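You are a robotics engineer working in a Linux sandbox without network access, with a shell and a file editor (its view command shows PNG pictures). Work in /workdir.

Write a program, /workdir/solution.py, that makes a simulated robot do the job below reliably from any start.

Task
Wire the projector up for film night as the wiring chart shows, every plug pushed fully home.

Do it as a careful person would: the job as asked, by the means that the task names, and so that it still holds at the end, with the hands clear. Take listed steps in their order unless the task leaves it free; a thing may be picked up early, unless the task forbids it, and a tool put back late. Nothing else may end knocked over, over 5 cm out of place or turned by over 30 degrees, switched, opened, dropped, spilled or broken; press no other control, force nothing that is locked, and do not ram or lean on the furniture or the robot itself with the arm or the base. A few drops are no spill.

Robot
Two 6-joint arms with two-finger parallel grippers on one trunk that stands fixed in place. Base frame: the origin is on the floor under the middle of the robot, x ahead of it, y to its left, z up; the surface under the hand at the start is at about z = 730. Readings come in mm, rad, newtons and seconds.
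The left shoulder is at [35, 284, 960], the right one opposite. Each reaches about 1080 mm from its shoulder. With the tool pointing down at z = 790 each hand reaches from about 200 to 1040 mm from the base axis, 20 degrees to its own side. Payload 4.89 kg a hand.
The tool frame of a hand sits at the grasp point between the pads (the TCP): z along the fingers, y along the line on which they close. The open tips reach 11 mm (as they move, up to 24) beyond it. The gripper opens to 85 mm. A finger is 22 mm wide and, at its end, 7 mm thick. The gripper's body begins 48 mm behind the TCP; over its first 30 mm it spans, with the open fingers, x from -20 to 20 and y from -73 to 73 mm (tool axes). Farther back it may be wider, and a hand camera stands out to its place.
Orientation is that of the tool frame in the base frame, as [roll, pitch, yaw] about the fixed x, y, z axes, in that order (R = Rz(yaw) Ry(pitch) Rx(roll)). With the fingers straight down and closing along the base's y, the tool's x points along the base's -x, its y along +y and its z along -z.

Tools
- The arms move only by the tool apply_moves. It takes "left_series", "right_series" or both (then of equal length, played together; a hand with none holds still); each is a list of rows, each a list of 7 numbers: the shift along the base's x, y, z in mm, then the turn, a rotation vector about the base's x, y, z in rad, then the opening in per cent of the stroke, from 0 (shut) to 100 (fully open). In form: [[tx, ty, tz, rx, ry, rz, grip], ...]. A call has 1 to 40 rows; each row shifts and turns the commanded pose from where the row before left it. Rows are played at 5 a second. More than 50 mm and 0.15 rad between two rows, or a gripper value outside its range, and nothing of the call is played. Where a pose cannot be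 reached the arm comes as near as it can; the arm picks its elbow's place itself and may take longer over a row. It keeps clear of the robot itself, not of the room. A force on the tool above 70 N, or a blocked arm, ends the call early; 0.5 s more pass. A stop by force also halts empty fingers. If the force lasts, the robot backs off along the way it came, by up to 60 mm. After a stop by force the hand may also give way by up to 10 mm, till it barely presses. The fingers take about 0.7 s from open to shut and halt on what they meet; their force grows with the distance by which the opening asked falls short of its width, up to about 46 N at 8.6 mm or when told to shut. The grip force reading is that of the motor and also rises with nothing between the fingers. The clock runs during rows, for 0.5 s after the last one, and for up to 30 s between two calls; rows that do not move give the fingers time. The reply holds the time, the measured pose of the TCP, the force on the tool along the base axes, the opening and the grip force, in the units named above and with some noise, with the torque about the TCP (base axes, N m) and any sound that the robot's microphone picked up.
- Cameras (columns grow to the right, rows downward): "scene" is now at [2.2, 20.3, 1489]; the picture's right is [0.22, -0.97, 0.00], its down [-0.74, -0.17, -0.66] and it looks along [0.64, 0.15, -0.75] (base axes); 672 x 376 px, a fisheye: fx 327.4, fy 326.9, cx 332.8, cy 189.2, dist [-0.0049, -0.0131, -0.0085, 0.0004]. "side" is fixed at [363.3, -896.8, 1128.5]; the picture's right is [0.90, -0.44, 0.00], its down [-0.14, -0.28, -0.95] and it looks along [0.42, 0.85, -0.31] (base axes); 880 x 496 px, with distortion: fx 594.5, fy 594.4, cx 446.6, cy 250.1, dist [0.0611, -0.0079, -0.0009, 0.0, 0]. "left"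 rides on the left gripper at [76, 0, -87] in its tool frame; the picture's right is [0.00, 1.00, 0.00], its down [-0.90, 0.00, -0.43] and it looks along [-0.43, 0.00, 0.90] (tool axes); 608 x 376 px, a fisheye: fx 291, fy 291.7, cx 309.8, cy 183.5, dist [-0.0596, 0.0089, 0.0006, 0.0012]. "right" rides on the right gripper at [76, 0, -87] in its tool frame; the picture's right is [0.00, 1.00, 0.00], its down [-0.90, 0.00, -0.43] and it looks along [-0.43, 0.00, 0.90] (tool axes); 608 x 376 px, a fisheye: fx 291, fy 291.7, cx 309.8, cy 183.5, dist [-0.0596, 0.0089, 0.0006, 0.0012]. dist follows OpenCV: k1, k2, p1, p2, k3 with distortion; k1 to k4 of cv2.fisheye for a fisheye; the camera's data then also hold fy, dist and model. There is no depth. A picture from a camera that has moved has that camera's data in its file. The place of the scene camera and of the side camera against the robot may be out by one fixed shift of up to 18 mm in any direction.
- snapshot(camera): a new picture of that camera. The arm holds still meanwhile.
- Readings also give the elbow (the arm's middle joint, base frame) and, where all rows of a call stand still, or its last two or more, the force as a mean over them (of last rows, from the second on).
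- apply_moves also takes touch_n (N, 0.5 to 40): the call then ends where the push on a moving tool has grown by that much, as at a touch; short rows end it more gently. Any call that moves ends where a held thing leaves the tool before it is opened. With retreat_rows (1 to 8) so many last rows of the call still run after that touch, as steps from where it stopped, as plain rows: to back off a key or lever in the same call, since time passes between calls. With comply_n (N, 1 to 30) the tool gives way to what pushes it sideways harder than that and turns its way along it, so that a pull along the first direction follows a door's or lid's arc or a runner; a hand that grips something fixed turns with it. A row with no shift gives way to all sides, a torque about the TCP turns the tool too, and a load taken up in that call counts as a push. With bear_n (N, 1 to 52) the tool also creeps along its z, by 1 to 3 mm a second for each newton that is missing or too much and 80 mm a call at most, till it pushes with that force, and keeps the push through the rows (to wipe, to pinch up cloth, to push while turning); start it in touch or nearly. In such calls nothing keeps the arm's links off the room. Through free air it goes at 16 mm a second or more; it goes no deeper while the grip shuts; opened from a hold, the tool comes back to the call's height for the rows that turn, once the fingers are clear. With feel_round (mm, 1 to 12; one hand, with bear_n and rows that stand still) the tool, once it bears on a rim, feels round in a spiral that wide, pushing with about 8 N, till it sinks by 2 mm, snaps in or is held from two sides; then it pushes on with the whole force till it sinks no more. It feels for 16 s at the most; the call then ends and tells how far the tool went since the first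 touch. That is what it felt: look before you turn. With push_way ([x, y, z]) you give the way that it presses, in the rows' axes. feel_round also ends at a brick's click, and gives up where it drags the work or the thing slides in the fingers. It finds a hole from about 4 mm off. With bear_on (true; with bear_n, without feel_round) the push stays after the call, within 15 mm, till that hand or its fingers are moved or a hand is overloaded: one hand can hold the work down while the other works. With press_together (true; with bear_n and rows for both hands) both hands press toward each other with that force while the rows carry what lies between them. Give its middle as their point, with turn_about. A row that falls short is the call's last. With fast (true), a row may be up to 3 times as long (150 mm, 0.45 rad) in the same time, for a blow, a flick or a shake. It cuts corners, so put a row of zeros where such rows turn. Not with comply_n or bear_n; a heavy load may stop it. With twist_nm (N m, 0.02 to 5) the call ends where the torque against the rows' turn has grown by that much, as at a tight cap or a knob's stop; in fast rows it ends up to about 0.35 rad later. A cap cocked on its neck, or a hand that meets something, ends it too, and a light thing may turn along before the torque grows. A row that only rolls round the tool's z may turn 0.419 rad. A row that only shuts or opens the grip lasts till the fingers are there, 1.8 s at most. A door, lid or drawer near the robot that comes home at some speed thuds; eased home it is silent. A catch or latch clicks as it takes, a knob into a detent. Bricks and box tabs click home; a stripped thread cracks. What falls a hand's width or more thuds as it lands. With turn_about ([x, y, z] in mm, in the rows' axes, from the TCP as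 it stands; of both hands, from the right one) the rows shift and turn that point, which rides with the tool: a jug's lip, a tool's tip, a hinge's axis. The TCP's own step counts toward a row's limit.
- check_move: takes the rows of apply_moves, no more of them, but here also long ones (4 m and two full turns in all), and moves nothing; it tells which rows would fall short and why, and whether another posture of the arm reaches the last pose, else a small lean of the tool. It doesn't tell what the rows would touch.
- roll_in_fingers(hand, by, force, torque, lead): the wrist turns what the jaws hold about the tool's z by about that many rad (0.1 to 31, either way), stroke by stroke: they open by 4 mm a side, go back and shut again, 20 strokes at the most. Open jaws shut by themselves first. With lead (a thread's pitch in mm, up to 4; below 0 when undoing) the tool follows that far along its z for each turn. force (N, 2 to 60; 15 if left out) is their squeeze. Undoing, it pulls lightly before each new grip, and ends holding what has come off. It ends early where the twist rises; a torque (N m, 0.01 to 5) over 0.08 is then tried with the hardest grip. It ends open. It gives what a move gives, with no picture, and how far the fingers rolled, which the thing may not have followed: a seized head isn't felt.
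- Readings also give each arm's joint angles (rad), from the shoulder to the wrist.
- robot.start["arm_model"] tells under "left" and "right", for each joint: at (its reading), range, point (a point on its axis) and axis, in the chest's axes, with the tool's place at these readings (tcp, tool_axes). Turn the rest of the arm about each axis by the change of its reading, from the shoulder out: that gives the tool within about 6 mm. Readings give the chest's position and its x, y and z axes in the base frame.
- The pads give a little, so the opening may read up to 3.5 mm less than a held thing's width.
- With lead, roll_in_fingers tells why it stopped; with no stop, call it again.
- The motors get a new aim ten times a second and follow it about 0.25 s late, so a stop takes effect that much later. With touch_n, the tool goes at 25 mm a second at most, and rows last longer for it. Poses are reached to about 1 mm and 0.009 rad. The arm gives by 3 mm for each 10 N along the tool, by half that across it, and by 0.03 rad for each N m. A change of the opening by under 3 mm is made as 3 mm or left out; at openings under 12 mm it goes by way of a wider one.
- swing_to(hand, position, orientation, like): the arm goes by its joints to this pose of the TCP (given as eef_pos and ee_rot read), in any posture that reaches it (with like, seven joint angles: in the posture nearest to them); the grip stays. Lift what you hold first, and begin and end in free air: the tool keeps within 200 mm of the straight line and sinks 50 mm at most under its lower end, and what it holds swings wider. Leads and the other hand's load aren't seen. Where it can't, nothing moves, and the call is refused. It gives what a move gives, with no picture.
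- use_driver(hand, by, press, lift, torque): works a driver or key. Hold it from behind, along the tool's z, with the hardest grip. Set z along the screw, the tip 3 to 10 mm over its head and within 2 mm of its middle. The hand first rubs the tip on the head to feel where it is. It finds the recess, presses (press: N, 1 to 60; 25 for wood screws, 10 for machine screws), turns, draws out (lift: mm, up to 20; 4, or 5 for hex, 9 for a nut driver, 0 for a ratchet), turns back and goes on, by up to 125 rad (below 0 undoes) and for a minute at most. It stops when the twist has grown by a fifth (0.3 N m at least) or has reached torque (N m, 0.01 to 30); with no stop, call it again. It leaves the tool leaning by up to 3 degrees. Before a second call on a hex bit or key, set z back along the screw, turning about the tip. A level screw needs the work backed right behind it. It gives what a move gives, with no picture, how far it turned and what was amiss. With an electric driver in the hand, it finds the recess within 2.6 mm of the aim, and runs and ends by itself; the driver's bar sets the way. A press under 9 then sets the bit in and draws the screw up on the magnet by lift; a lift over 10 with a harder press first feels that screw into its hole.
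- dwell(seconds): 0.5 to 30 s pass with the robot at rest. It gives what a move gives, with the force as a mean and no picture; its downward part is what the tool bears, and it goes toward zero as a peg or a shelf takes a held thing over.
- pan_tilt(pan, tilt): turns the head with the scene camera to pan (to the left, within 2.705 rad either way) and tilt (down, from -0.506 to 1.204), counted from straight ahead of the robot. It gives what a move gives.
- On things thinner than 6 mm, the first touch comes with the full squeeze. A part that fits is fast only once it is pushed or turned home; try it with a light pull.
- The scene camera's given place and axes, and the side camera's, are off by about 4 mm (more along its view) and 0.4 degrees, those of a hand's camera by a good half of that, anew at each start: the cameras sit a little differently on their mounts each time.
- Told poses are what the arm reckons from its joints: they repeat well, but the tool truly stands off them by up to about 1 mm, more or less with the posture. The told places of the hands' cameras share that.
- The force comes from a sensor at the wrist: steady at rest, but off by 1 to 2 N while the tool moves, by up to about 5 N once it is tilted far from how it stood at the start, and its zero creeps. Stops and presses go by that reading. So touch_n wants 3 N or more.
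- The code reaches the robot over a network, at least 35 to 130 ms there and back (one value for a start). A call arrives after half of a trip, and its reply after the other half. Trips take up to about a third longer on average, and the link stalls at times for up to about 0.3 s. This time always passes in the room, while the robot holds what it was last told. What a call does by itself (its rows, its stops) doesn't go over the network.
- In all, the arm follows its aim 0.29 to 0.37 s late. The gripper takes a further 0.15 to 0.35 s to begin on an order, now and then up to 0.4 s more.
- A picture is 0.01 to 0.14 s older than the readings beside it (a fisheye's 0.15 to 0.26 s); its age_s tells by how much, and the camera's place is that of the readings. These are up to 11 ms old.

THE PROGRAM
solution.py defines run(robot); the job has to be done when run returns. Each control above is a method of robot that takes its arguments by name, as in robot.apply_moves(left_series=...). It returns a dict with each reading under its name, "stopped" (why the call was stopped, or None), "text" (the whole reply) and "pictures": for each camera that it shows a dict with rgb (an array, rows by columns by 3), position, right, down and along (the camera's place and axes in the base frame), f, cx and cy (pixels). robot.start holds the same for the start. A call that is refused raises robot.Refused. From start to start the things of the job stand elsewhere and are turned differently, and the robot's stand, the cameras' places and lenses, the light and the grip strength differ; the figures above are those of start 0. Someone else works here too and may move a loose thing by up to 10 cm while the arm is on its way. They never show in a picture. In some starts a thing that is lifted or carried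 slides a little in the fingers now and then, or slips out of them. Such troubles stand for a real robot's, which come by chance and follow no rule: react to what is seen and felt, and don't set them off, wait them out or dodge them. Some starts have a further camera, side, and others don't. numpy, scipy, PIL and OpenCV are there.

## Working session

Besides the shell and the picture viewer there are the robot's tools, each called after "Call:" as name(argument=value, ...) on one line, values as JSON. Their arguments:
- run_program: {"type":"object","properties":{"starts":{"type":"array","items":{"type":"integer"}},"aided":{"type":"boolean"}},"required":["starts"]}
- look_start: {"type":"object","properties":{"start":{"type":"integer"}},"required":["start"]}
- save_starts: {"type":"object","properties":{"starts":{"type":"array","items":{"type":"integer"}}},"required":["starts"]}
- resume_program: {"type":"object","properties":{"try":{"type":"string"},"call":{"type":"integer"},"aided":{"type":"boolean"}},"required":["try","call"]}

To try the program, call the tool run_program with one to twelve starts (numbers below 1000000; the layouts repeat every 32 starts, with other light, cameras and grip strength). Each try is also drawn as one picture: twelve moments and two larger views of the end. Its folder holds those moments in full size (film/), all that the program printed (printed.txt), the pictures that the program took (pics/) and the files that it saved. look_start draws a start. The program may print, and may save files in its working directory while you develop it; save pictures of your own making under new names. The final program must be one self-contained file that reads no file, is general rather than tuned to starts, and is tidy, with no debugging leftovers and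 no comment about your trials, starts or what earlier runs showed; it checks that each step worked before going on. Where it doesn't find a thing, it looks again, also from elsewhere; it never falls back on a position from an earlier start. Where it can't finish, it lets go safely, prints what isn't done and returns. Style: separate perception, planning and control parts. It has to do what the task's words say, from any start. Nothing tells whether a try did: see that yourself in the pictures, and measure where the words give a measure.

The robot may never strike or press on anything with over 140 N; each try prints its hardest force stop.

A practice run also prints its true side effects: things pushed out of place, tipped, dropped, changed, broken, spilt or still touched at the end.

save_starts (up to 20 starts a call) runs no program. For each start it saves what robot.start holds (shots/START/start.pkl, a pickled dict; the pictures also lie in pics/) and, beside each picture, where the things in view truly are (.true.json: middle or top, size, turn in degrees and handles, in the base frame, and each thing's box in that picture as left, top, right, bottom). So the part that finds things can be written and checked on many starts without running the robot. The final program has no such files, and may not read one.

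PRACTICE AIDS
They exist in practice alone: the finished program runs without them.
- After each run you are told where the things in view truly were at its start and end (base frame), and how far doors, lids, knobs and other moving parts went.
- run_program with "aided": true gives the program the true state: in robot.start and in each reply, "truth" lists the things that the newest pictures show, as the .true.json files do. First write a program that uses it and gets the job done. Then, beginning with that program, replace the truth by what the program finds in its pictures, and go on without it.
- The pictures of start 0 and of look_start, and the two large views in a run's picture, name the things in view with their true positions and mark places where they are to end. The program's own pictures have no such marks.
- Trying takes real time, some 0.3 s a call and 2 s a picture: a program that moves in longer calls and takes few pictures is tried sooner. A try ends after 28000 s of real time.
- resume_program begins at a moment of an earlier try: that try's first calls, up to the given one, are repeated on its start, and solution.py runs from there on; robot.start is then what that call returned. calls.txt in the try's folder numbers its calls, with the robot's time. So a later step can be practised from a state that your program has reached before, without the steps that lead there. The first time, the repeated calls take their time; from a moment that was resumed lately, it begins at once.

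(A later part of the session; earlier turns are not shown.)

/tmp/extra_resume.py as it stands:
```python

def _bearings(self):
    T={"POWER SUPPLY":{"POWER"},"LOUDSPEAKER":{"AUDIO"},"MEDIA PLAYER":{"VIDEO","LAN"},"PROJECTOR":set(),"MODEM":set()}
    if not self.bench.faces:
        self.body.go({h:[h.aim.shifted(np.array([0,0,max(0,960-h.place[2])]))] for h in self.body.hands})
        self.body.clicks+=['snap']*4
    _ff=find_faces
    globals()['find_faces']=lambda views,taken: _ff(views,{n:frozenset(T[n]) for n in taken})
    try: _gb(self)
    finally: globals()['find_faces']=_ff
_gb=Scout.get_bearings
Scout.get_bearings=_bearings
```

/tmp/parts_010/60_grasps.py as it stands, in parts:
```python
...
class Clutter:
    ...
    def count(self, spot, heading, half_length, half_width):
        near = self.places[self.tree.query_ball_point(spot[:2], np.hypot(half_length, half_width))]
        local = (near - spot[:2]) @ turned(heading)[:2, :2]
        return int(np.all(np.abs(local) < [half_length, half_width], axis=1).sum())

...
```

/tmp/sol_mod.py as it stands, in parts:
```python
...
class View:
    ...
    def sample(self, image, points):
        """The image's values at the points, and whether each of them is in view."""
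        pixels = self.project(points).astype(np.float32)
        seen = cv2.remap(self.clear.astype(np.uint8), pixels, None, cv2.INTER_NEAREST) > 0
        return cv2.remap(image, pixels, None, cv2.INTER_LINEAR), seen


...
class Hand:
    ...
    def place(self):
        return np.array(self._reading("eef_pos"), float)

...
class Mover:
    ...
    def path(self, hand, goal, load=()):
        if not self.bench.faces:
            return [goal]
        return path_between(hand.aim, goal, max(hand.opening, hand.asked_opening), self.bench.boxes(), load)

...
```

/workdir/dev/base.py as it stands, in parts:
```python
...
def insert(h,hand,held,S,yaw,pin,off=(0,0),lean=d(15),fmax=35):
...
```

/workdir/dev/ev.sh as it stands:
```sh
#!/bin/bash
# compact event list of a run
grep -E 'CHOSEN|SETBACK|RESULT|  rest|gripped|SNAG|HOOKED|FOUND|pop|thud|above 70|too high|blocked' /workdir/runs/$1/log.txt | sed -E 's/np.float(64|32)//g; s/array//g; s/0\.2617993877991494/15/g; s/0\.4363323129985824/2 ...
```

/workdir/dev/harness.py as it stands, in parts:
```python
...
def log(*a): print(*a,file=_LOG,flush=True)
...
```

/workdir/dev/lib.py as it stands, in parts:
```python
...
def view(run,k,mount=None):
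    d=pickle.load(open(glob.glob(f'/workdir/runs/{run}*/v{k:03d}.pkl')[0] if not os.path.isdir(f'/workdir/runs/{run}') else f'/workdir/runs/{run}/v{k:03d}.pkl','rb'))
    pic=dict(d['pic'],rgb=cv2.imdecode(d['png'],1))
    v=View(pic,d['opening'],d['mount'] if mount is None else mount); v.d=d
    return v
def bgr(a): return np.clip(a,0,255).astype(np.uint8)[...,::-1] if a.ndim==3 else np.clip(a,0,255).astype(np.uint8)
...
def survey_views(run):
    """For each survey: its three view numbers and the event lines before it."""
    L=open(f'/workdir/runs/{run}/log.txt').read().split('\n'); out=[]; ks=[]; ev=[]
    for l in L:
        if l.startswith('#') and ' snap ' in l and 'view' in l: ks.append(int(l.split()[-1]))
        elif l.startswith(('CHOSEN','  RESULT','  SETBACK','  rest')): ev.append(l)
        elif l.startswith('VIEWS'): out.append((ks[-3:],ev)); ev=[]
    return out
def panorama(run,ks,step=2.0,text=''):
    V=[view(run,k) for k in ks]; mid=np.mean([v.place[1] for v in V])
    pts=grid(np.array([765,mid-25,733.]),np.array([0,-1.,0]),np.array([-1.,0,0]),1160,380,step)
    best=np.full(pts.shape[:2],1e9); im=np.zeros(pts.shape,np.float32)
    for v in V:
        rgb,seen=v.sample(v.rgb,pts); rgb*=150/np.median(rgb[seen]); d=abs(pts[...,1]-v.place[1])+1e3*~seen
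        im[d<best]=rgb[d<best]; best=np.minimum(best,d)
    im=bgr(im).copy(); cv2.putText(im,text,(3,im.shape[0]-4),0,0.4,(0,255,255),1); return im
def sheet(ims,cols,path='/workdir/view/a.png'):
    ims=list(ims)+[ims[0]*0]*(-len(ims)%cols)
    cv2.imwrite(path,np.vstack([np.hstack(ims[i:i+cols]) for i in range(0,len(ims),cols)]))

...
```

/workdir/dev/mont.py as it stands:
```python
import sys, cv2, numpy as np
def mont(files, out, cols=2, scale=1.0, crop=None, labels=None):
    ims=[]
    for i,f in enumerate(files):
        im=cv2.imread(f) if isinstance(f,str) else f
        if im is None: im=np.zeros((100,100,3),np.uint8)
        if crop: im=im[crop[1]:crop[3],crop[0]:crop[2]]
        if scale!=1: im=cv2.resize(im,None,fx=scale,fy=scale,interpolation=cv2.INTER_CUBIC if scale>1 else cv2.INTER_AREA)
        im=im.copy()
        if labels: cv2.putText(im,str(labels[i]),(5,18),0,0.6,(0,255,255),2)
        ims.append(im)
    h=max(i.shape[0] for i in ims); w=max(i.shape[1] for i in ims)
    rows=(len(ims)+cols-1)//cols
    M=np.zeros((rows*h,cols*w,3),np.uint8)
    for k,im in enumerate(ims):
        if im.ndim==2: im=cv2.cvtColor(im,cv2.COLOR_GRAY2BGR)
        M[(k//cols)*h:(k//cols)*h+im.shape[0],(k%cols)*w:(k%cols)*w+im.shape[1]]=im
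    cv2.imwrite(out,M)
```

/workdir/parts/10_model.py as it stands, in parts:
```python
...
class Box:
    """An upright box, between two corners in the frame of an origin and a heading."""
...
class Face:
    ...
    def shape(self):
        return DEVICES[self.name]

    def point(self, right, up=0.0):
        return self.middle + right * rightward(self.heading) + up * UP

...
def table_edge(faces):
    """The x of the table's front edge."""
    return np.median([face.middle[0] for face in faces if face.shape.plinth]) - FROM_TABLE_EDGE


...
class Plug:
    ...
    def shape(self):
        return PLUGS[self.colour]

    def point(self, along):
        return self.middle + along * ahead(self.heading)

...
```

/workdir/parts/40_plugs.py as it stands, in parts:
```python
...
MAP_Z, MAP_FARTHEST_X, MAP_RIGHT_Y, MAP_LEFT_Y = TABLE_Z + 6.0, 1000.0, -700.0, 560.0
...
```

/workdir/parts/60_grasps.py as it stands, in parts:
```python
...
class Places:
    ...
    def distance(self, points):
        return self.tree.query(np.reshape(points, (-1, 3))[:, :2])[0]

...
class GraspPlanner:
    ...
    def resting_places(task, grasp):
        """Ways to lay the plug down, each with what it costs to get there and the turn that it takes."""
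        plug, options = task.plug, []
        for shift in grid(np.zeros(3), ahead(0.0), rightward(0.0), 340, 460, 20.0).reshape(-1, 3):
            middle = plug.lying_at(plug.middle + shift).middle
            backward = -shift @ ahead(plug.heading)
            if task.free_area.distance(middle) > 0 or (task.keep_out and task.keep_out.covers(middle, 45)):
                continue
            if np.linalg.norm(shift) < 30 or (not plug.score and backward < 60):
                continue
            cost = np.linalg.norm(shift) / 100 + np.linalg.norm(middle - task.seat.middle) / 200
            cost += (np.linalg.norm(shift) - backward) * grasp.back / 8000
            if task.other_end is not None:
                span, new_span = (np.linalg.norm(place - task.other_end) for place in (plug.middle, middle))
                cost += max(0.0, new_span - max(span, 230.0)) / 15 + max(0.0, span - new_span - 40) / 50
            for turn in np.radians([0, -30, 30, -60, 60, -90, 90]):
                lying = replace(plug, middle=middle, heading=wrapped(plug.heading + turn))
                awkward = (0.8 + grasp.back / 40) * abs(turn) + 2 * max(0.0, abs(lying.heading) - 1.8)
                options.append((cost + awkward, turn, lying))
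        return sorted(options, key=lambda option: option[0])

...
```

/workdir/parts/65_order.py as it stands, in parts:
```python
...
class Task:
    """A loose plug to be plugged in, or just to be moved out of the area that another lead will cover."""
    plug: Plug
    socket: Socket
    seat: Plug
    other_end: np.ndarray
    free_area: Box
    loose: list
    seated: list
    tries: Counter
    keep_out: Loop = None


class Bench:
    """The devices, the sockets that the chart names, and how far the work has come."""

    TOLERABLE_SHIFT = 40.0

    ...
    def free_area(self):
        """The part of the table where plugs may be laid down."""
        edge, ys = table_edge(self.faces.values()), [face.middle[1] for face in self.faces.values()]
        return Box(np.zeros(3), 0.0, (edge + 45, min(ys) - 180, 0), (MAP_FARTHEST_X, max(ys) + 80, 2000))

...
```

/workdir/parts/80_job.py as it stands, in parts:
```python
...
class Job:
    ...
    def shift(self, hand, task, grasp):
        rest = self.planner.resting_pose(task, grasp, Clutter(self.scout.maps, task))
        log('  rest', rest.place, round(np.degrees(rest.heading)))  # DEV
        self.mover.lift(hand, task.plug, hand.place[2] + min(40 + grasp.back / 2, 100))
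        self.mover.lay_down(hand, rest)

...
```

View /workdir/shots/30/pics/000_scene.png

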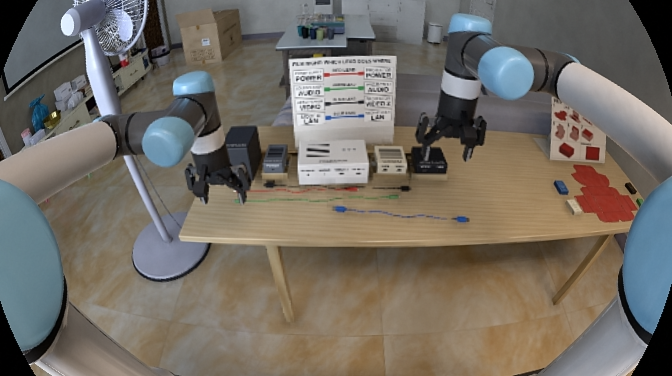

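```bash
cd /workdir && cat > /tmp/t55.py <<'E'
import sys; sys.path.insert(0,'/workdir/dev')
from lib import *
seen={}
for run in sorted(glob.glob('/workdir/runs/01[0-6]_*')):
    r=os.path.basename(run); lay=int(r.split('start')[1].split('_')[0])%32
    if not os.path.exists(run+'/log.txt') or lay in seen: continue
    sv=survey_views(r)
    if not sv: continue
    F={}
    for l in open(run+'/log.txt'):
        if l.startswith('FOUND'):
            for m in re.finditer(r"name='([A-Z ]+)', middle=array\(\[([^\]]*)\]\), heading=(?:np.float64\()?([-0-9.e]*)",l):
                F.setdefault(m[1],([float(x) for x in m[2].split(',')],float(m[3])))
            if len(F)==5: break
    v=view(r,sv[0][0][0])
    ys=np.arange(330,700,1.0)
    P=np.stack(np.broadcast_arrays(np.arange(660,760,2.)[None],ys[:,None],730.),-1)
    rgb,s=v.sample(v.rgb,P); rgb[~s]=np.nan
    pr=np.nanmedian(rgb,axis=1); d=np.linalg.norm(pr[4:]-pr[:-4],axis=1)
    e=int(ys[2+np.nanargmax(d)]); seen[lay]=(e,round(F['LOUDSPEAKER'][0][1]),round(F['POWER SUPPLY'][0][1]),round(F['MEDIA PLAYER'][0][1]))
for k in sorted(seen): e,l,p,m=seen[k]; print(k,'edge',e,'-spk',e-l,'-psu',e-p,'media',m,end=' | ' if k%2==0 else '\n')
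E
python /tmp/t55.py 2>/dev/null
```

```text
0 edge 450 -spk 178 -psu 298 media -425 | 1 edge 451 -spk 148 -psu 296 media -428
2 edge 451 -spk 153 -psu 298 media -427 | 3 edge 351 -spk 161 -psu 294 media -528
4 edge 451 -spk 182 -psu 296 media -425 | 5 edge 452 -spk 145 -psu 297 media -425
6 edge 449 -spk 159 -psu 293 media -424 | 7 edge 449 -spk 157 -psu 292 media -424
8 edge 501 -spk 151 -psu 296 media -378 | 9 edge 449 -spk 153 -psu 296 media -425
10 edge 450 -spk 177 -psu 295 media -426 | 11 edge 500 -spk 163 -psu 297 media -372
12 edge 499 -spk 175 -psu 296 media -376 | 13 edge 501 -spk 148 -psu 294 media -374
14 edge 501 -spk 148 -psu 295 media -376 | 15 edge 400 -spk 154 -psu 296 media -477
16 edge 500 -spk 161 -psu 298 media -377 | 17 edge 401 -spk 144 -psu 296 media -477
18 edge 401 -spk 156 -psu 296 media -478 | 19 edge 501 -spk 179 -psu 294 media -374
20 edge 501 -spk 152 -psu 299 media -374 | 21 edge 351 -spk 179 -psu 297 media -528
22 edge 451 -spk 149 -psu 295 media -426 | 23 edge 606 -spk 256 -psu 404 media -377
24 edge 452 -spk 173 -psu 294 media -427 | 25 edge 608 -spk 253 -psu 402 media -377
26 edge 400 -spk 150 -psu 295 media -477 | 27 edge 450 -spk 180 -psu 296 media -427
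28 edge 449 -spk 166 -psu 294 media -424 | 29 edge 451 -spk 151 -psu 295 media -425
30 edge 652 -spk 262 -psu 396 media -325 | 31 edge 500 -spk 142 -psu 295 media -377
```

Call:
resume_program(try="018_start2302", call=353)

```text
start 2302: the program ran to its end; ended at 1538 s after 394 calls; force stops 0; side effects: none; picture: runs/019_start2302/film.png
truly, at the start (base frame, mm): red lead middle [870.0, 170.0, 733.0]; red plug middle [863.0, 375.0, 736.0], turned 2.0 degrees; red plug middle [874.0, -34.0, 736.0], turned -178.0 degrees; green lead middle [825.0, 95.0, 733.0]; green plug middle [809.0, 366.0, 735.0], turned 3.0 degrees; green plug middle [837.0, -177.0, 735.0], turned -177.0 degrees; black lead middle [890.0, 23.0, 733.0]; black plug middle [896.0, 267.0, 736.0], turned -2.0 degrees; black plug middle [881.0, -222.0, 736.0], turned 178.0 degrees; blue lead middle [752.0, -194.0, 733.0]; blue plug middle [775.0, 12.0, 737.0], turned -7.0 degrees; blue plug middle [725.0, -398.0, 737.0], turned 173.0 degrees
truly, at the end (base frame, mm): red lead middle [798.0, 182.0, 765.0]; red plug middle [914.0, 255.0, 782.0], turned -90.0 degrees; red plug middle [889.0, 117.0, 782.0], turned -81.0 degrees; green lead middle [788.0, 220.0, 754.0]; green plug middle [908.0, 390.0, 782.0], turned -91.0 degrees; green plug middle [898.0, 60.0, 782.0], turned -83.0 degrees; black lead middle [797.0, -176.0, 753.0]; black plug middle [911.0, -58.0, 781.0], turned -87.0 degrees; black plug middle [913.0, -298.0, 781.0], turned -88.0 degrees; blue lead middle [816.0, -249.0, 762.0]; blue plug middle [916.0, -149.0, 782.0], turned -90.0 degrees; blue plug middle [915.0, -352.0, 782.0], turned -91.0 degrees
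Looking again, because the plug is not where it was seen, or out of reach.
Looking again, because the plug is not where it was seen, or out of reach.
11 steps
Done: every plug has snapped home, and none has come out again.
```

```bash
cd /workdir; ls runs | tail -3; dev/ev.sh 019_start2302 | head -40; grep -E "^survey|  close|  grasp" runs/019_start2302/log.txt | sed -E 's/np.float(64|32)//g; s/array//g; s/ +/ /g' | cut -c1-230 | head -40
```

```text
018_start2360
018_start2400
019_start2302
FOUND 
 blue MODEM LAN [ 736 -104] gripped 16.1 OK 
 red PROJECTOR POWER [642 232 ] HIDDEN gripped 3.2 rest [719 343 754] 40 
 red PROJECTOR POWER [639 342] HIDDEN gripped 2.1 rest [744 212 754] 127 
 red PROJECTOR POWER [735 289] SETBACK the plug is not where it was seen or out of reach 
 red PROJECTOR POWER [774 272] SETBACK the plug is not where it was seen or out of reach 
 red PROJECTOR POWER [641 245] HIDDEN gripped 2.8 rest [722 213 756] -90 HOOKED [723 224 898] [-0 -0 0] 
 green PROJECTOR AUDIO [824 -47 ] CLEAR gripped 10.8 rest [821 -1 756] -68 
 black PROJECTOR VIDEO 2 [714 106] gripped 21.2 OK 
 green PROJECTOR AUDIO [823 -6] gripped 10.8 OK 
 red PROJECTOR POWER [663 195] gripped 12.0 OK 
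survey [('red', ([639.2 , 231.74]), -159, 0.0), ('green', ([825.81, -49.8 ]), -72, (0.89)), ('black', ([714.31, 106.82]), 106, (0.92)), ('blue', ([ 736.31, -104.72]), 62, (0.92))]
 close [(([ 735.81, -105.62]), 60, (0.97), 43)] []
 grasp right straight 0.0 0 15 -0.2
survey [('red', ([642.38, 232.9 ]), -156, 0.0), ('green', ([826.01, -50.27]), -72, (0.9)), ('black', ([714.51, 106.81]), 106, (0.92))]
 close [(([651.51, 232.25]), -160, 0.0, 42), (([916.46, 253.41]), 4, 0.0, 42)] []
 grasp left shift 43.0 170 0 2.2
survey [('red', ([639.51, 342.29]), 155, 0.0), ('green', ([825.76, -49.14]), -72, (0.9)), ('black', ([714.51, 107.04]), 106, (0.94))]
 close [(([647.26, 341.09]), 151, 0.0, 43), (([914.78, 245.61]), -11, 0.0, 43)] []
 grasp left shift 79.0 6 0 2.2
survey [('red', ([735.51, 289.81]), 156, (0.51)), ('green', ([824.26, -46.19]), -70, (0.89)), ('black', ([714.51, 107.06]), 106, (0.94))]
 close [] []
 close [] []
survey [('red', ([774.76, 272.11]), -30, (0.5)), ('green', ([824.51, -46.39]), -68, (0.89)), ('black', ([714.51, 106.86]), 106, (0.92))]
 close [] []
 close [] []
survey [('red', ([641.64, 245.61]), 172, 0.0), ('green', ([824.76, -47.88]), -70, (0.88)), ('black', ([714.51, 106.99]), 106, (0.91))]
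 close [(([639.51, 238.38]), 171, 0.0, 43), (([916.4 , 246.24]), 2, 0.0, 43)] []
 grasp left shift 43.0 39 20 2.3
survey [('red', ([663.51, 195.51]), -74, (0.98)), ('green', ([824.51, -47.1 ]), -70, (0.87)), ('black', ([714.51, 106.65]), 106, (0.94))]
 close [(([823.41, -46.1 ]), -68, (0.98), 18)] []
 grasp left shift 0.0 0 15 1.0
survey [('red', ([663.01, 195.48]), -74, (0.97)), ('green', ([823.01, -7.37]), -68, (0.88)), ('black', ([714.51, 106.63]), 106, (0.92))]
 close [(([716.71, 106.93]), 104, (0.87), 37)] []
 grasp right straight 0.0 0 15 -0.2
survey [('red', ([663.01, 195.82]), -74, (0.98)), ('green', ([823.01, -6.98]), -68, (0.88))]
 close [(([822.01, -6.98]), -68, (0.98), 15)] []
 grasp left straight 0.0 0 15 -0.2
survey [('red', ([663.01, 195.41]), -74, (0.98))]
 close [(([661.91, 196.21]), -74, (1.0), 37)] []
 grasp left straight 0.0 0 15 -0.2
survey []
```

```bash
cd /workdir && cat > /tmp/t56.py <<'E'
import sys; sys.path.insert(0,'/workdir/dev')
from lib import *
r=sys.argv[1]
sv=survey_views(r)
ims=[panorama(r,ks,text=str(i)+' '+' '.join(e[:60].strip() for e in ev)[:110]) for i,(ks,ev) in enumerate(sv)]
a,b=(int(x) for x in sys.argv[2].split(':')) if len(sys.argv)>2 else (0,12)
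sheet(ims[a:b],2)
E
python /tmp/t56.py 019_start2302 0:10
```

```text
(no output)
```

View /workdir/view/a.png

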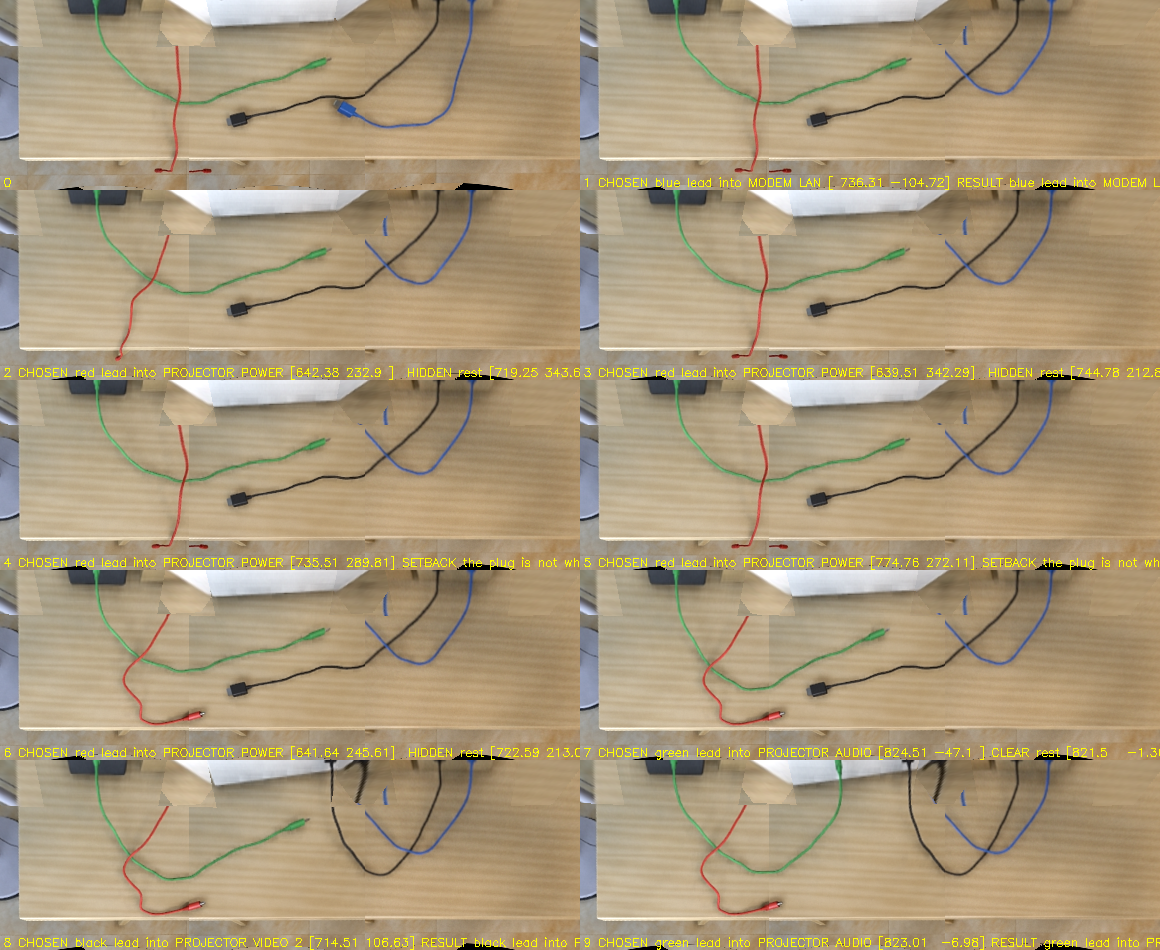

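```bash
cd /workdir && python - <<'E'
def sub(f,a,b):
    s=open(f).read(); assert s.count(a)==1,(f,a,s.count(a)); open(f,'w').write(s.replace(a,b))
sub('parts/65_order.py','''    keep_out: Loop = None
''','''    keep_out: Loop = None

    @property
    def overhang(self):
        """The length to allow for beyond a stand-in at the table's edge, where the plug itself hangs down."""
        return 100.0 if not self.plug.score and self.free_area.distance(self.plug.middle) > 25 else 0.0
''')
sub('parts/65_order.py','''        edge, ys = table_edge(self.faces.values()), [face.middle[1] for face in self.faces.values()]
        return Box(np.zeros(3), 0.0, (edge + 45, min(ys) - 180, 0), (MAP_FARTHEST_X, max(ys) + 80, 2000))''',
'''        fixed = [face for face in self.faces.values() if face.shape.plinth]
        edge, ys = table_edge(fixed), [face.middle[1] for face in fixed]
        return Box(np.zeros(3), 0.0, (edge + 45, min(ys) - 180, 0), (MAP_FARTHEST_X, max(ys) + 215, 2000))''')
sub('parts/60_grasps.py','''                options.append((cost + awkward, turn, lying))
''','''                if task.free_area.distance(lying.point(overhang)) <= 0:
                    options.append((cost + awkward, turn, lying))
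''')
sub('parts/60_grasps.py','plug, options = task.plug, []','plug, overhang, options = task.plug, task.overhang, []')
sub('parts/80_job.py','hand.place[2] + min(40 + grasp.back / 2, 100))','hand.place[2] + min(40 + grasp.back / 2, 100) + task.overhang)')
E
dev/build.sh /tmp/extra_resume.py
```

```text
2045 solution.py
```

Call:
resume_program(try="018_start2302", call=353)

```text
start 2302: the program ran to its end; ended at 1292 s after 284 calls; force stops 0; side effects: none; picture: runs/020_start2302/film.png
truly, at the start (base frame, mm): red lead middle [870.0, 170.0, 733.0]; red plug middle [863.0, 375.0, 736.0], turned 2.0 degrees; red plug middle [874.0, -34.0, 736.0], turned -178.0 degrees; green lead middle [825.0, 95.0, 733.0]; green plug middle [809.0, 366.0, 735.0], turned 3.0 degrees; green plug middle [837.0, -177.0, 735.0], turned -177.0 degrees; black lead middle [890.0, 23.0, 733.0]; black plug middle [896.0, 267.0, 736.0], turned -2.0 degrees; black plug middle [881.0, -222.0, 736.0], turned 178.0 degrees; blue lead middle [752.0, -194.0, 733.0]; blue plug middle [775.0, 12.0, 737.0], turned -7.0 degrees; blue plug middle [725.0, -398.0, 737.0], turned 173.0 degrees
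truly, at the end (base frame, mm): red lead middle [797.0, 192.0, 762.0]; red plug middle [914.0, 255.0, 782.0], turned -91.0 degrees; red plug middle [884.0, 123.0, 781.0], turned -84.0 degrees; green lead middle [782.0, 228.0, 754.0]; green plug middle [908.0, 390.0, 782.0], turned -91.0 degrees; green plug middle [890.0, 66.0, 782.0], turned -87.0 degrees; black lead middle [790.0, -175.0, 754.0]; black plug middle [894.0, -54.0, 782.0], turned -88.0 degrees; black plug middle [913.0, -297.0, 781.0], turned -89.0 degrees; blue lead middle [816.0, -250.0, 761.0]; blue plug middle [916.0, -149.0, 781.0], turned -90.0 degrees; blue plug middle [915.0, -352.0, 782.0], turned -91.0 degrees
Looking again, because the lead is caught.
6 steps
Done: every plug has snapped home, and none has come out again.
```

```bash
cd /workdir; dev/ev.sh 020_start2302 | head -40; grep -n -B6 -A8 "SNAG" runs/020_start2302/log.txt | cut -c1-170; python /tmp/t56.py 020_start2302 0:6
```

```text
FOUND 
 blue MODEM LAN [ 736. -104] gripped 16.1 OK 
 red PROJECTOR POWER [639 232] HIDDEN gripped 2.3 rest [716 352 754] 71 SNAG [733 282 911] [ 5 -1 -4] SNAG [727 273 907] [ 6 -1 -5] SETBACK2 the lead is caught SETBACK the lead is caught 
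 red PROJECTOR POWER [685 228] gripped 11.5 OK 
 green PROJECTOR AUDIO [825 -48] gripped 10.8 OK 
 black PROJECTOR VIDEO 2 [714 107] gripped 20.7 OK 
216-#121 t981.2 l n5 [688.5, 245.5, 754.6] h11.0 l0.1 F [-0.3, 0.0, 0.8] w 2.3  
217-  gripped 2.3 [ 0.03 -0.06  0.6 ]
218-#122 snap left view 42
219-  rest [716.65 352.94 754.  ] 71
220-#123 t989.8 l n38 [735.7, 263.4, 915.2] h11.0 l-0.0 F [3.0, -0.3, -3.7] w 2.3 {'touch_n': 8.0} 
221-#124 t991.8 l n24 [733.2, 282.9, 911.1] h24.0 l-0.3 F [5.8, -1.8, -4.9] w 2.3 {'touch_n': 8.0} ['stopped in row 7 (left hand): the force on the tool changed by as muc
222:  SNAG [733.2 282.9 911.1] [ 5.8 -1.8 -4.9]
223-#125 snap left view 43
224-#126 t993.2 l n3 [733.3, 282.6, 911.1] h23.9 l-0.3 F [5.9, -1.9, -5.1] w 2.3 {'touch_n': 8.0} 
225-#127 t994.8 l n14 [727.2, 273.8, 907.8] h21.3 l-0.3 F [6.2, -1.2, -5.6] w 2.3 {'touch_n': 8.0} ['stopped in row 5 (left hand): the force on the tool changed by as muc
226:  SNAG [727.2 273.8 907.8] [ 6.2 -1.2 -5.6]
227-#128 snap left view 44
228-  SETBACK2 the lead is caught
229-#129 t1001.2 l n28 [724.4, 274.5, 769.7] h21.3 l-0.2 F [-1.2, -0.1, 1.0] w 2.3 {'touch_n': 5} 
230-#130 t1003.3 l n7 [725.3, 274.4, 755.2] h21.3 l-0.1 F [-0.7, -0.6, 1.0] w 2.3 {'touch_n': 4} 
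231-#131 t1005.0 l n3 [725.3, 274.4, 755.2] h21.3 l-0.2 F [-0.5, -0.5, 0.8] w 20.5  
232-#132 t1012.3 l n33 [725.2, 274.4, 920.4] h21.3 l-0.1 F [-0.7, -0.2, 0.3] w 20.5 {'touch_n': 6} 
233-#133 snap left view 45
234-  SETBACK the lead is caught
```

View /workdir/view/a.png

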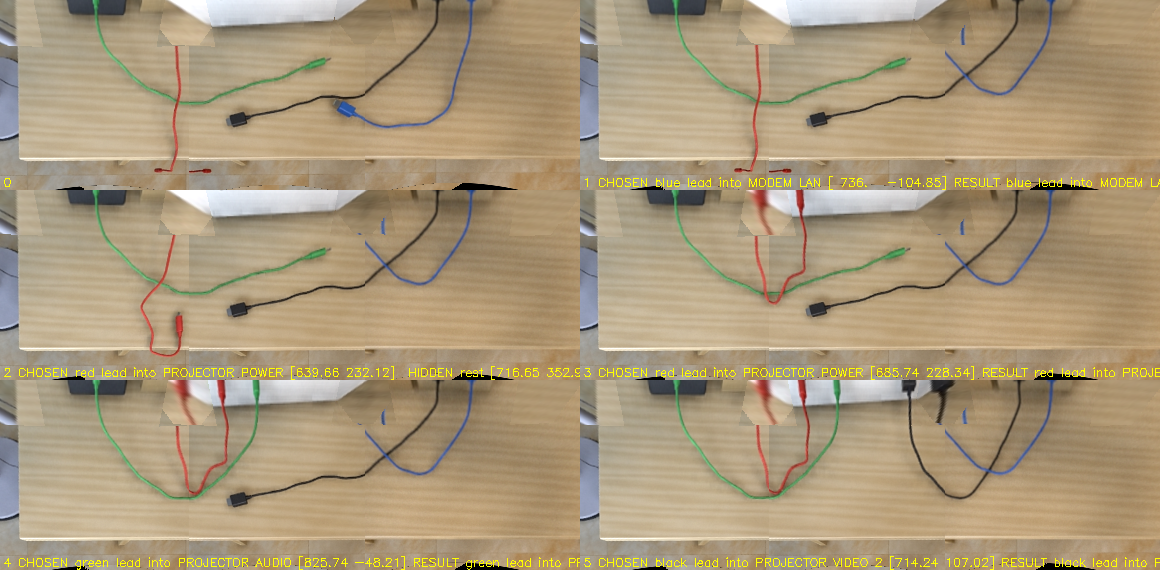

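```bash
cd /workdir && sed -i 's|100) + task.overhang)|100) + task.overhang / 2)|' parts/80_job.py && grep -n overhang parts/*.py && dev/build.sh /tmp/extra_resume.py
```

```text
parts/60_grasps.py:223:        plug, overhang, options = task.plug, task.overhang, []
parts/60_grasps.py:239:                if task.free_area.distance(lying.point(overhang)) <= 0:
parts/65_order.py:32:    def overhang(self):
parts/80_job.py:65:        self.mover.lift(hand, task.plug, hand.place[2] + min(40 + grasp.back / 2, 100) + task.overhang / 2)
2045 solution.py
```

Call:
resume_program(try="018_start2302", call=353)

```text
start 2302: the program ran to its end; ended at 1863 s after 541 calls; force stops 0; side effects: none; picture: runs/021_start2302/film.png
truly, at the start (base frame, mm): red lead middle [870.0, 170.0, 733.0]; red plug middle [863.0, 375.0, 736.0], turned 2.0 degrees; red plug middle [874.0, -34.0, 736.0], turned -178.0 degrees; green lead middle [825.0, 95.0, 733.0]; green plug middle [809.0, 366.0, 735.0], turned 3.0 degrees; green plug middle [837.0, -177.0, 735.0], turned -177.0 degrees; black lead middle [890.0, 23.0, 733.0]; black plug middle [896.0, 267.0, 736.0], turned -2.0 degrees; black plug middle [881.0, -222.0, 736.0], turned 178.0 degrees; blue lead middle [752.0, -194.0, 733.0]; blue plug middle [775.0, 12.0, 737.0], turned -7.0 degrees; blue plug middle [725.0, -398.0, 737.0], turned 173.0 degrees
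truly, at the end (base frame, mm): red lead middle [867.0, 145.0, 788.0]; red plug middle [913.0, 255.0, 782.0], turned -89.0 degrees; red plug middle [914.0, 130.0, 782.0], turned 90.0 degrees; green lead middle [793.0, 227.0, 754.0]; green plug middle [908.0, 390.0, 782.0], turned -91.0 degrees; green plug middle [916.0, 72.0, 782.0], turned -90.0 degrees; black lead middle [801.0, -170.0, 753.0]; black plug middle [915.0, -48.0, 781.0], turned -89.0 degrees; black plug middle [913.0, -298.0, 781.0], turned -88.0 degrees; blue lead middle [816.0, -249.0, 760.0]; blue plug middle [916.0, -149.0, 782.0], turned -90.0 degrees; blue plug middle [915.0, -352.0, 782.0], turned -91.0 degrees
Looking again, because the lead is caught.
Looking again, because the plug is not where it was seen, or out of reach.
Looking again, because the plug is not where it was seen, or out of reach.
Looking again, because the plug is not where it was seen, or out of reach.
Looking again, because the plug is not where it was seen, or out of reach.
Looking again, because the plug is not where it was seen, or out of reach.
Looking again, because the plug is not where it was seen, or out of reach.
Looking again, because the plug is not where it was seen, or out of reach.
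Looking again, because the lead is caught.
Looking again, because the plug is not where it was seen, or out of reach.
Looking again, because the lead is caught.
Looking again, because the lead is caught.
19 steps
Done: every plug has snapped home, and none has come out again.
```

```bash
cd /workdir; ls runs/021_start2302/film; dev/ev.sh 021_start2302 | head -40; python /tmp/t56.py 021_start2302 0:20
```

```text
00_756s.png
01_841s.png
02_891s.png
03_991s.png
04_1046s.png
05_1164s.png
06_1226s.png
07_1361s.png
08_1434s.png
09_1596s.png
10_1684s.png
11_1863s.png
FOUND 
 blue MODEM LAN [ 735 -104] gripped 16.1 OK 
 red PROJECTOR POWER [641 231] HIDDEN gripped 2.1 rest [716 352 754] 72 SNAG [719 316 863] [ 3. -2 -2] SNAG [701. 265. 862] [ 5 -0 -2] SETBACK2 the lead is caught SETBACK the lead is caught 
 red PROJECTOR POWER [725 307] SETBACK the plug is not where it was seen or out of reach 
 red PROJECTOR POWER [640 251] HIDDEN gripped 2.3 rest [691 247 754] -70 
 red PROJECTOR POWER [721 281] SETBACK the plug is not where it was seen or out of reach 
 red PROJECTOR POWER [674 227] SETBACK the plug is not where it was seen or out of reach 
 green PROJECTOR AUDIO [825 -50] CLEAR gripped 10.8 rest [802 -3 756] -70 
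 black PROJECTOR VIDEO 2 [714 106] gripped 20.7 OK 
 red PROJECTOR POWER [720 281] SETBACK the plug is not where it was seen or out of reach 
 red PROJECTOR POWER [674 226] SETBACK the plug is not where it was seen or out of reach 
 green PROJECTOR AUDIO [804 -12] gripped 10.8 OK 
 red PROJECTOR POWER [720 282] SETBACK the plug is not where it was seen or out of reach 
 red PROJECTOR POWER [674 227] SETBACK the plug is not where it was seen or out of reach 
 red PROJECTOR POWER [641 219] HIDDEN gripped 2.8 rest [724 377 756] -47 SNAG [722 364 866] [ 3 -3 -1] SETBACK the lead is caught 
 red PROJECTOR POWER [694 266] SETBACK the plug is not where it was seen or out of reach 
 red PROJECTOR POWER [639 218] HIDDEN gripped 3.2 rest [689 362 756] -63 SNAG [703 304 873] [ 4 -1 -2] SNAG [689 264 872] [ 7 -1 -4] SETBACK2 the lead is caught SETBACK the lead is caught 
 red PROJECTOR POWER [639 255] HIDDEN gripped 3.2 rest [818 18 754] 96 SNAG [782 167 887] [ 2. 2 -3] SNAG [741 239 886] [ 5 1 -3] SETBACK2 the lead is caught SETBACK the lead is caught 
 red PROJECTOR POWER [690 247] gripped 12.0 OK 
```

View /workdir/view/a.png

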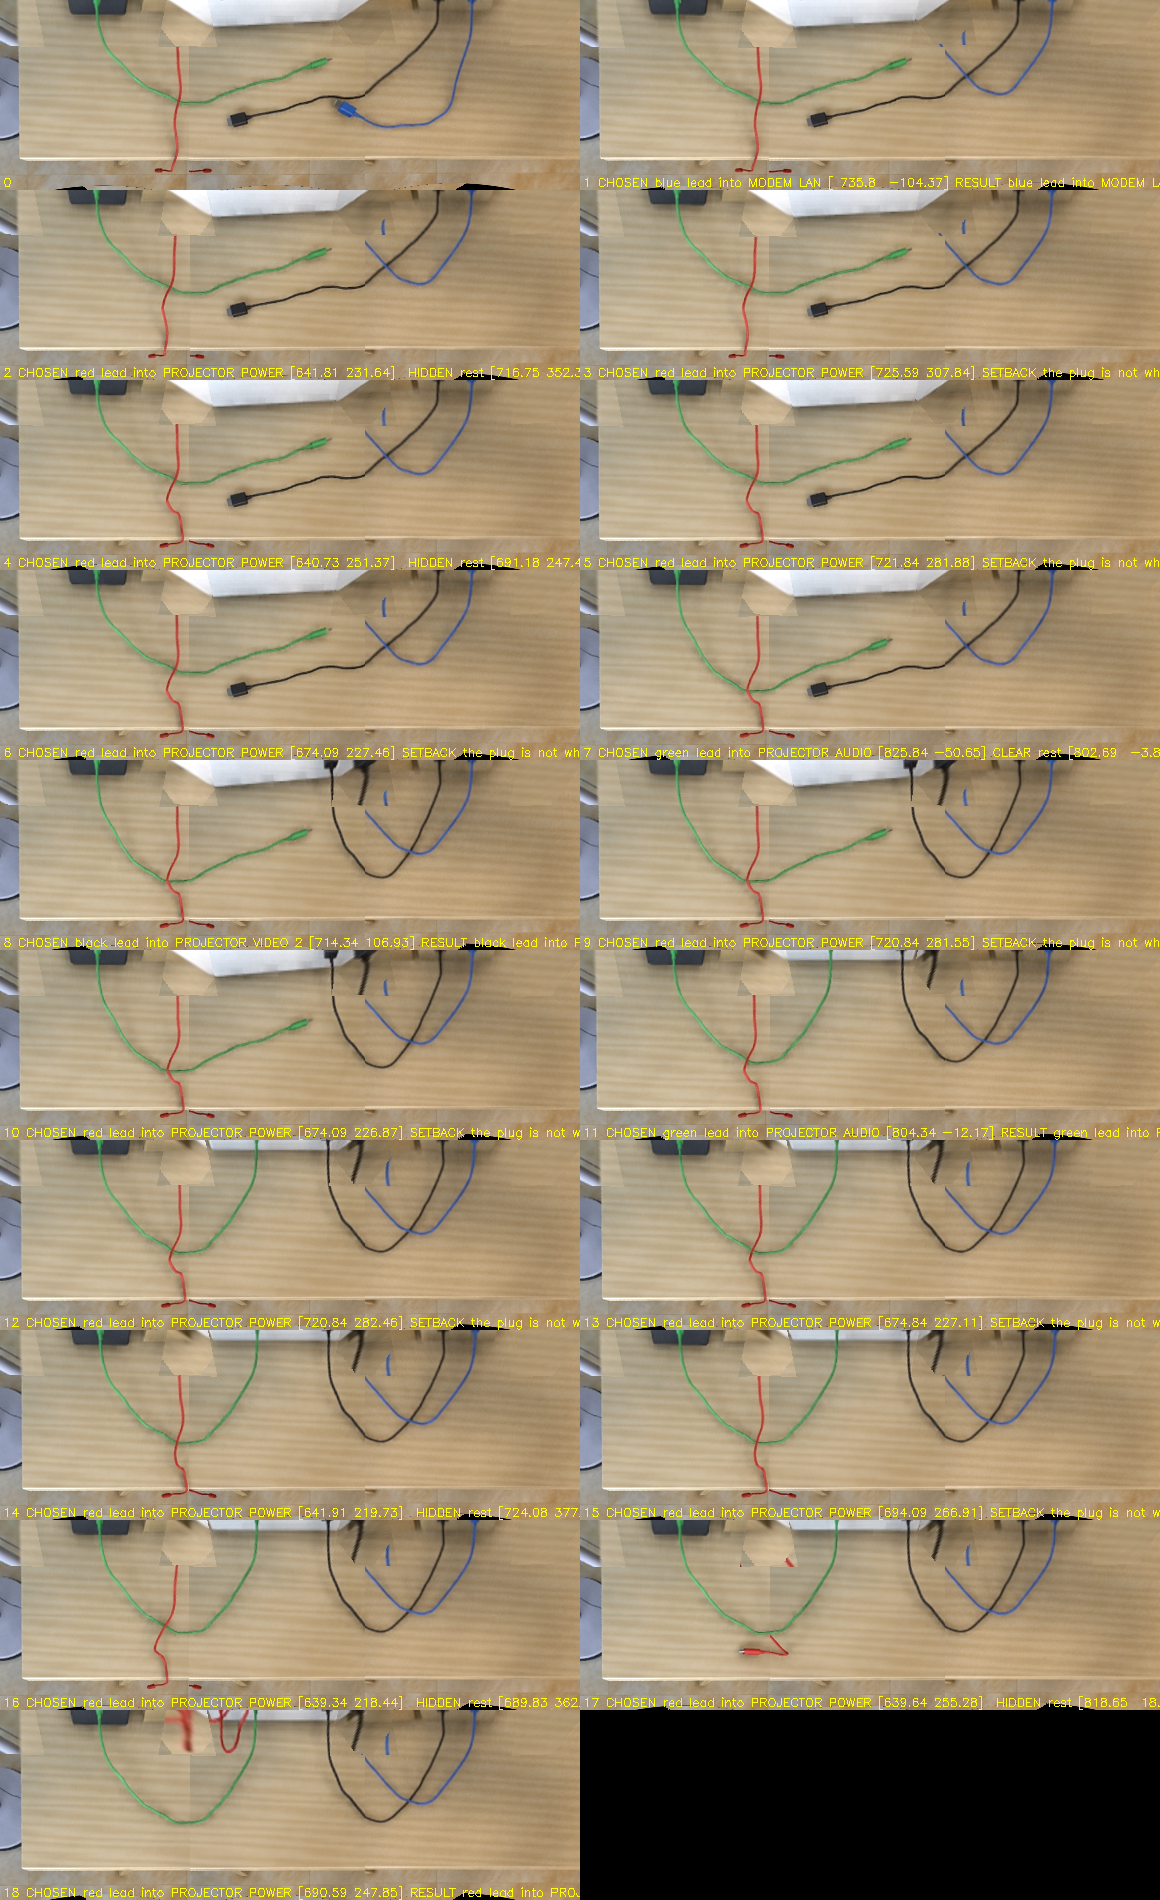

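View /workdir/runs/021_start2302/film.png

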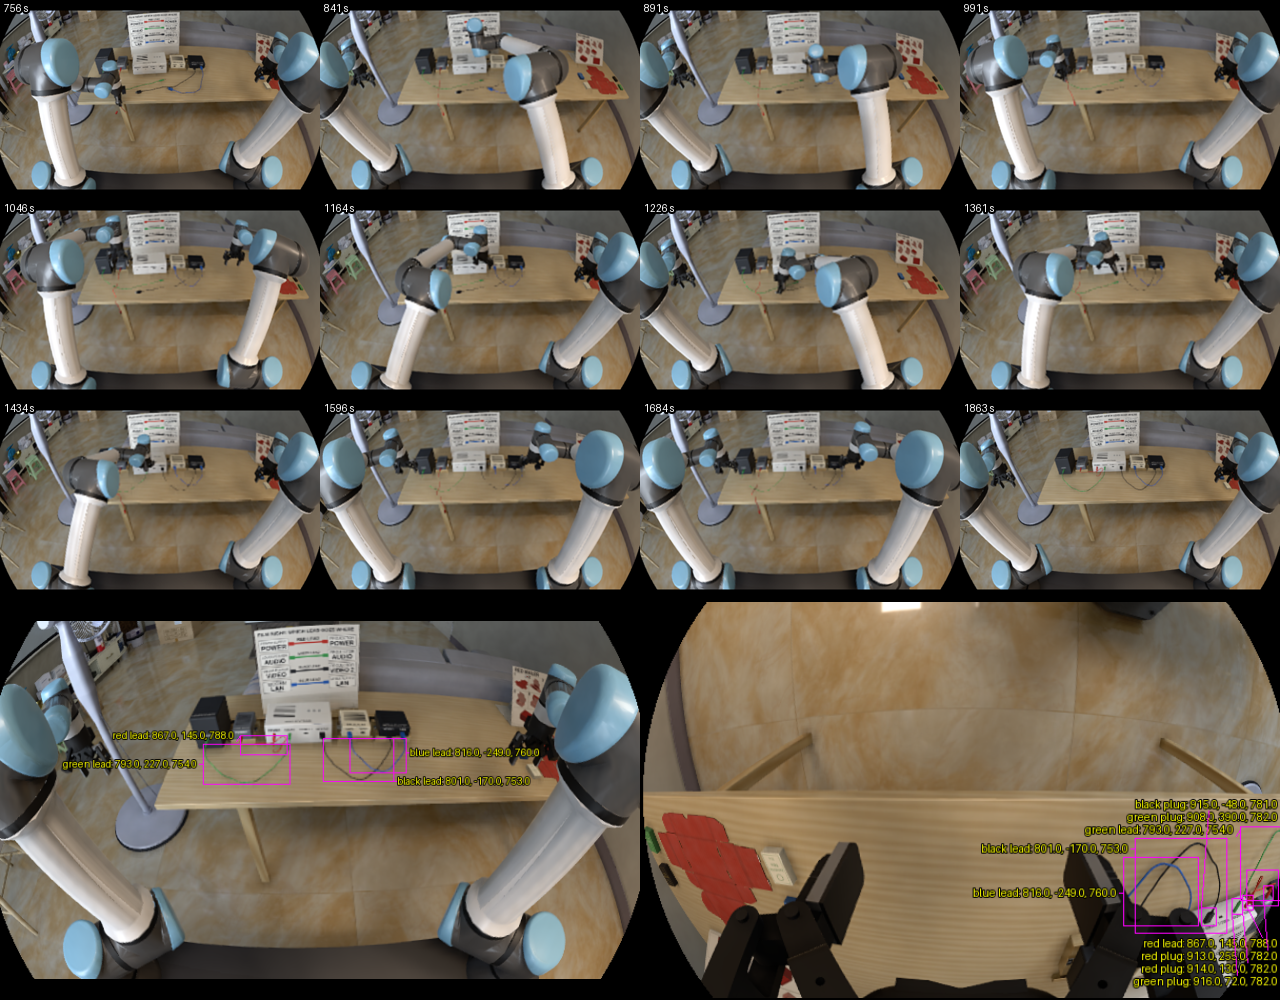

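```bash
cd /workdir && python - <<'E'
import sys; sys.path.insert(0,'/workdir/dev')
from lib import *
n=len(glob.glob('runs/021_start2302/v*.pkl'))
ims=[]
for k in (n-9,n-5,n-4,n-3,n-1,n-6):
    v=view('021_start2302',k); im=bgr(v.rgb)[::-1,::-1].copy(); cv2.putText(im,str(k),(3,20),0,0.6,(0,255,255),2); ims.append(im)
sheet(ims,2)
E
grep -E "SNAG" -B2 runs/021_start2302/log.txt | grep -v snap | cut -c1-150 | head -24; tail -32 runs/021_start2302/log.txt | grep -v "^#" | cut -c1-150
```

```text
#120 t986.9 l n28 [720.4, 256.8, 866.1] h12.1 l-0.4 F [-0.8, 0.4, 0.6] w 2.1 {'touch_n': 8.0} 
#121 t990.6 l n24 [719.5, 316.4, 863.9] h49.3 l-0.3 F [3.0, -2.2, -2.0] w 2.1 {'touch_n': 8.0} ['stopped in row 16 (left hand): the force on the tool 
  SNAG [719.5 316.4 863.9] [ 3.  -2.2 -2. ]
--
#123 t992.0 l n3 [719.6, 315.9, 864.5] h49.3 l-0.3 F [3.3, -2.4, -2.2] w 2.1 {'touch_n': 8.0} 
#124 t995.4 l n18 [701.0, 265.0, 862.7] h22.7 l-0.2 F [5.5, -0.6, -2.7] w 2.1 {'touch_n': 8.0} ['stopped in row 14 (left hand): the force on the tool 
  SNAG [701.  265.  862.7] [ 5.5 -0.6 -2.7]
--
#410 t1561.1 l n28 [709.3, 243.7, 867.5] h-107.2 l20.2 F [-0.6, 0.4, -0.3] w 2.8 {'touch_n': 8.0} 
#411 t1567.1 l n29 [722.8, 364.9, 866.7] h-52.6 l20.4 F [3.6, -3.6, -1.6] w 2.8 {'touch_n': 8.0} ['stopped in row 27 (left hand): the force on the too
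  SNAG [722.8 364.9 866.7] [ 3.6 -3.6 -1.6]
--
#449 t1656.0 l n29 [709.3, 261.8, 875.1] h-122.6 l20.0 F [-0.1, -0.3, -1.0] w 3.2 {'touch_n': 8.0} 
#450 t1658.9 l n23 [703.2, 304.1, 873.1] h-97.3 l19.9 F [4.9, -1.9, -2.6] w 3.2 {'touch_n': 8.0} ['stopped in row 11 (left hand): the force on the too
  SNAG [703.2 304.1 873.1] [ 4.9 -1.9 -2.6]
--
#452 t1660.3 l n3 [703.1, 303.9, 873.3] h-97.3 l19.9 F [4.4, -1.9, -3.0] w 3.2 {'touch_n': 8.0} 
#453 t1663.1 l n15 [689.7, 264.9, 872.4] h-114.7 l19.9 F [7.5, -1.2, -4.0] w 3.2 {'touch_n': 8.0} ['stopped in row 11 (left hand): the force on the to
  SNAG [689.7 264.9 872.4] [ 7.5 -1.2 -4. ]
--
#480 t1734.4 l n32 [753.6, 288.3, 889.5] h156.2 l-0.1 F [-0.5, -0.1, -0.3] w 3.2 {'touch_n': 8.0} 
#481 t1740.5 l n40 [782.1, 167.9, 887.4] h129.5 l0.5 F [2.0, 2.9, -3.2] w 3.2 {'touch_n': 8.0} ['stopped in row 28 (left hand): the force on the tool 
  SNAG [782.1 167.9 887.4] [ 2.   2.9 -3.2]
--
    dr [ 5.7 12.2] [1.7 1.7] 0.003 0.1 12.0 False
    dr [ 7.52 10.7 ] [-0.4  0.9] 0.01 0.1 12.0 False
    dr [ 9.02 11.2 ] [1.7 0. ] 0.009 0.1 12.0 True
  RESULT red lead into PROJECTOR POWER left 9.0 ['snap']
VIEWS
  refit PROJECTOR (array([0.45, 1.92, 1.87]), np.float64(-0.5), 0.83)
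  refit LOUDSPEAKER (array([-0.25,  0.41,  0.03]), np.float64(-1.1), 0.86)
  shown red lead into PROJECTOR POWER [1.0, 1.0, 1.0]
  shown red lead into POWER SUPPLY POWER [None, 0.6143257021903992, None]
  shown green lead into PROJECTOR AUDIO [0.7603888511657715, 0.2021344155073166, 0.9969589114189148]
  shown green lead into LOUDSPEAKER AUDIO [1.0, None, 1.0]
  shown black lead into MEDIA PLAYER VIDEO [None, 1.0, 1.0]
  shown black lead into PROJECTOR VIDEO 2 [1.0, 0.5390504598617554, 1.0]
  shown blue lead into MODEM LAN [0.9604818224906921, None, None]
  shown blue lead into MEDIA PLAYER LAN [None, 1.0, 0.9874773025512695]
survey []
```

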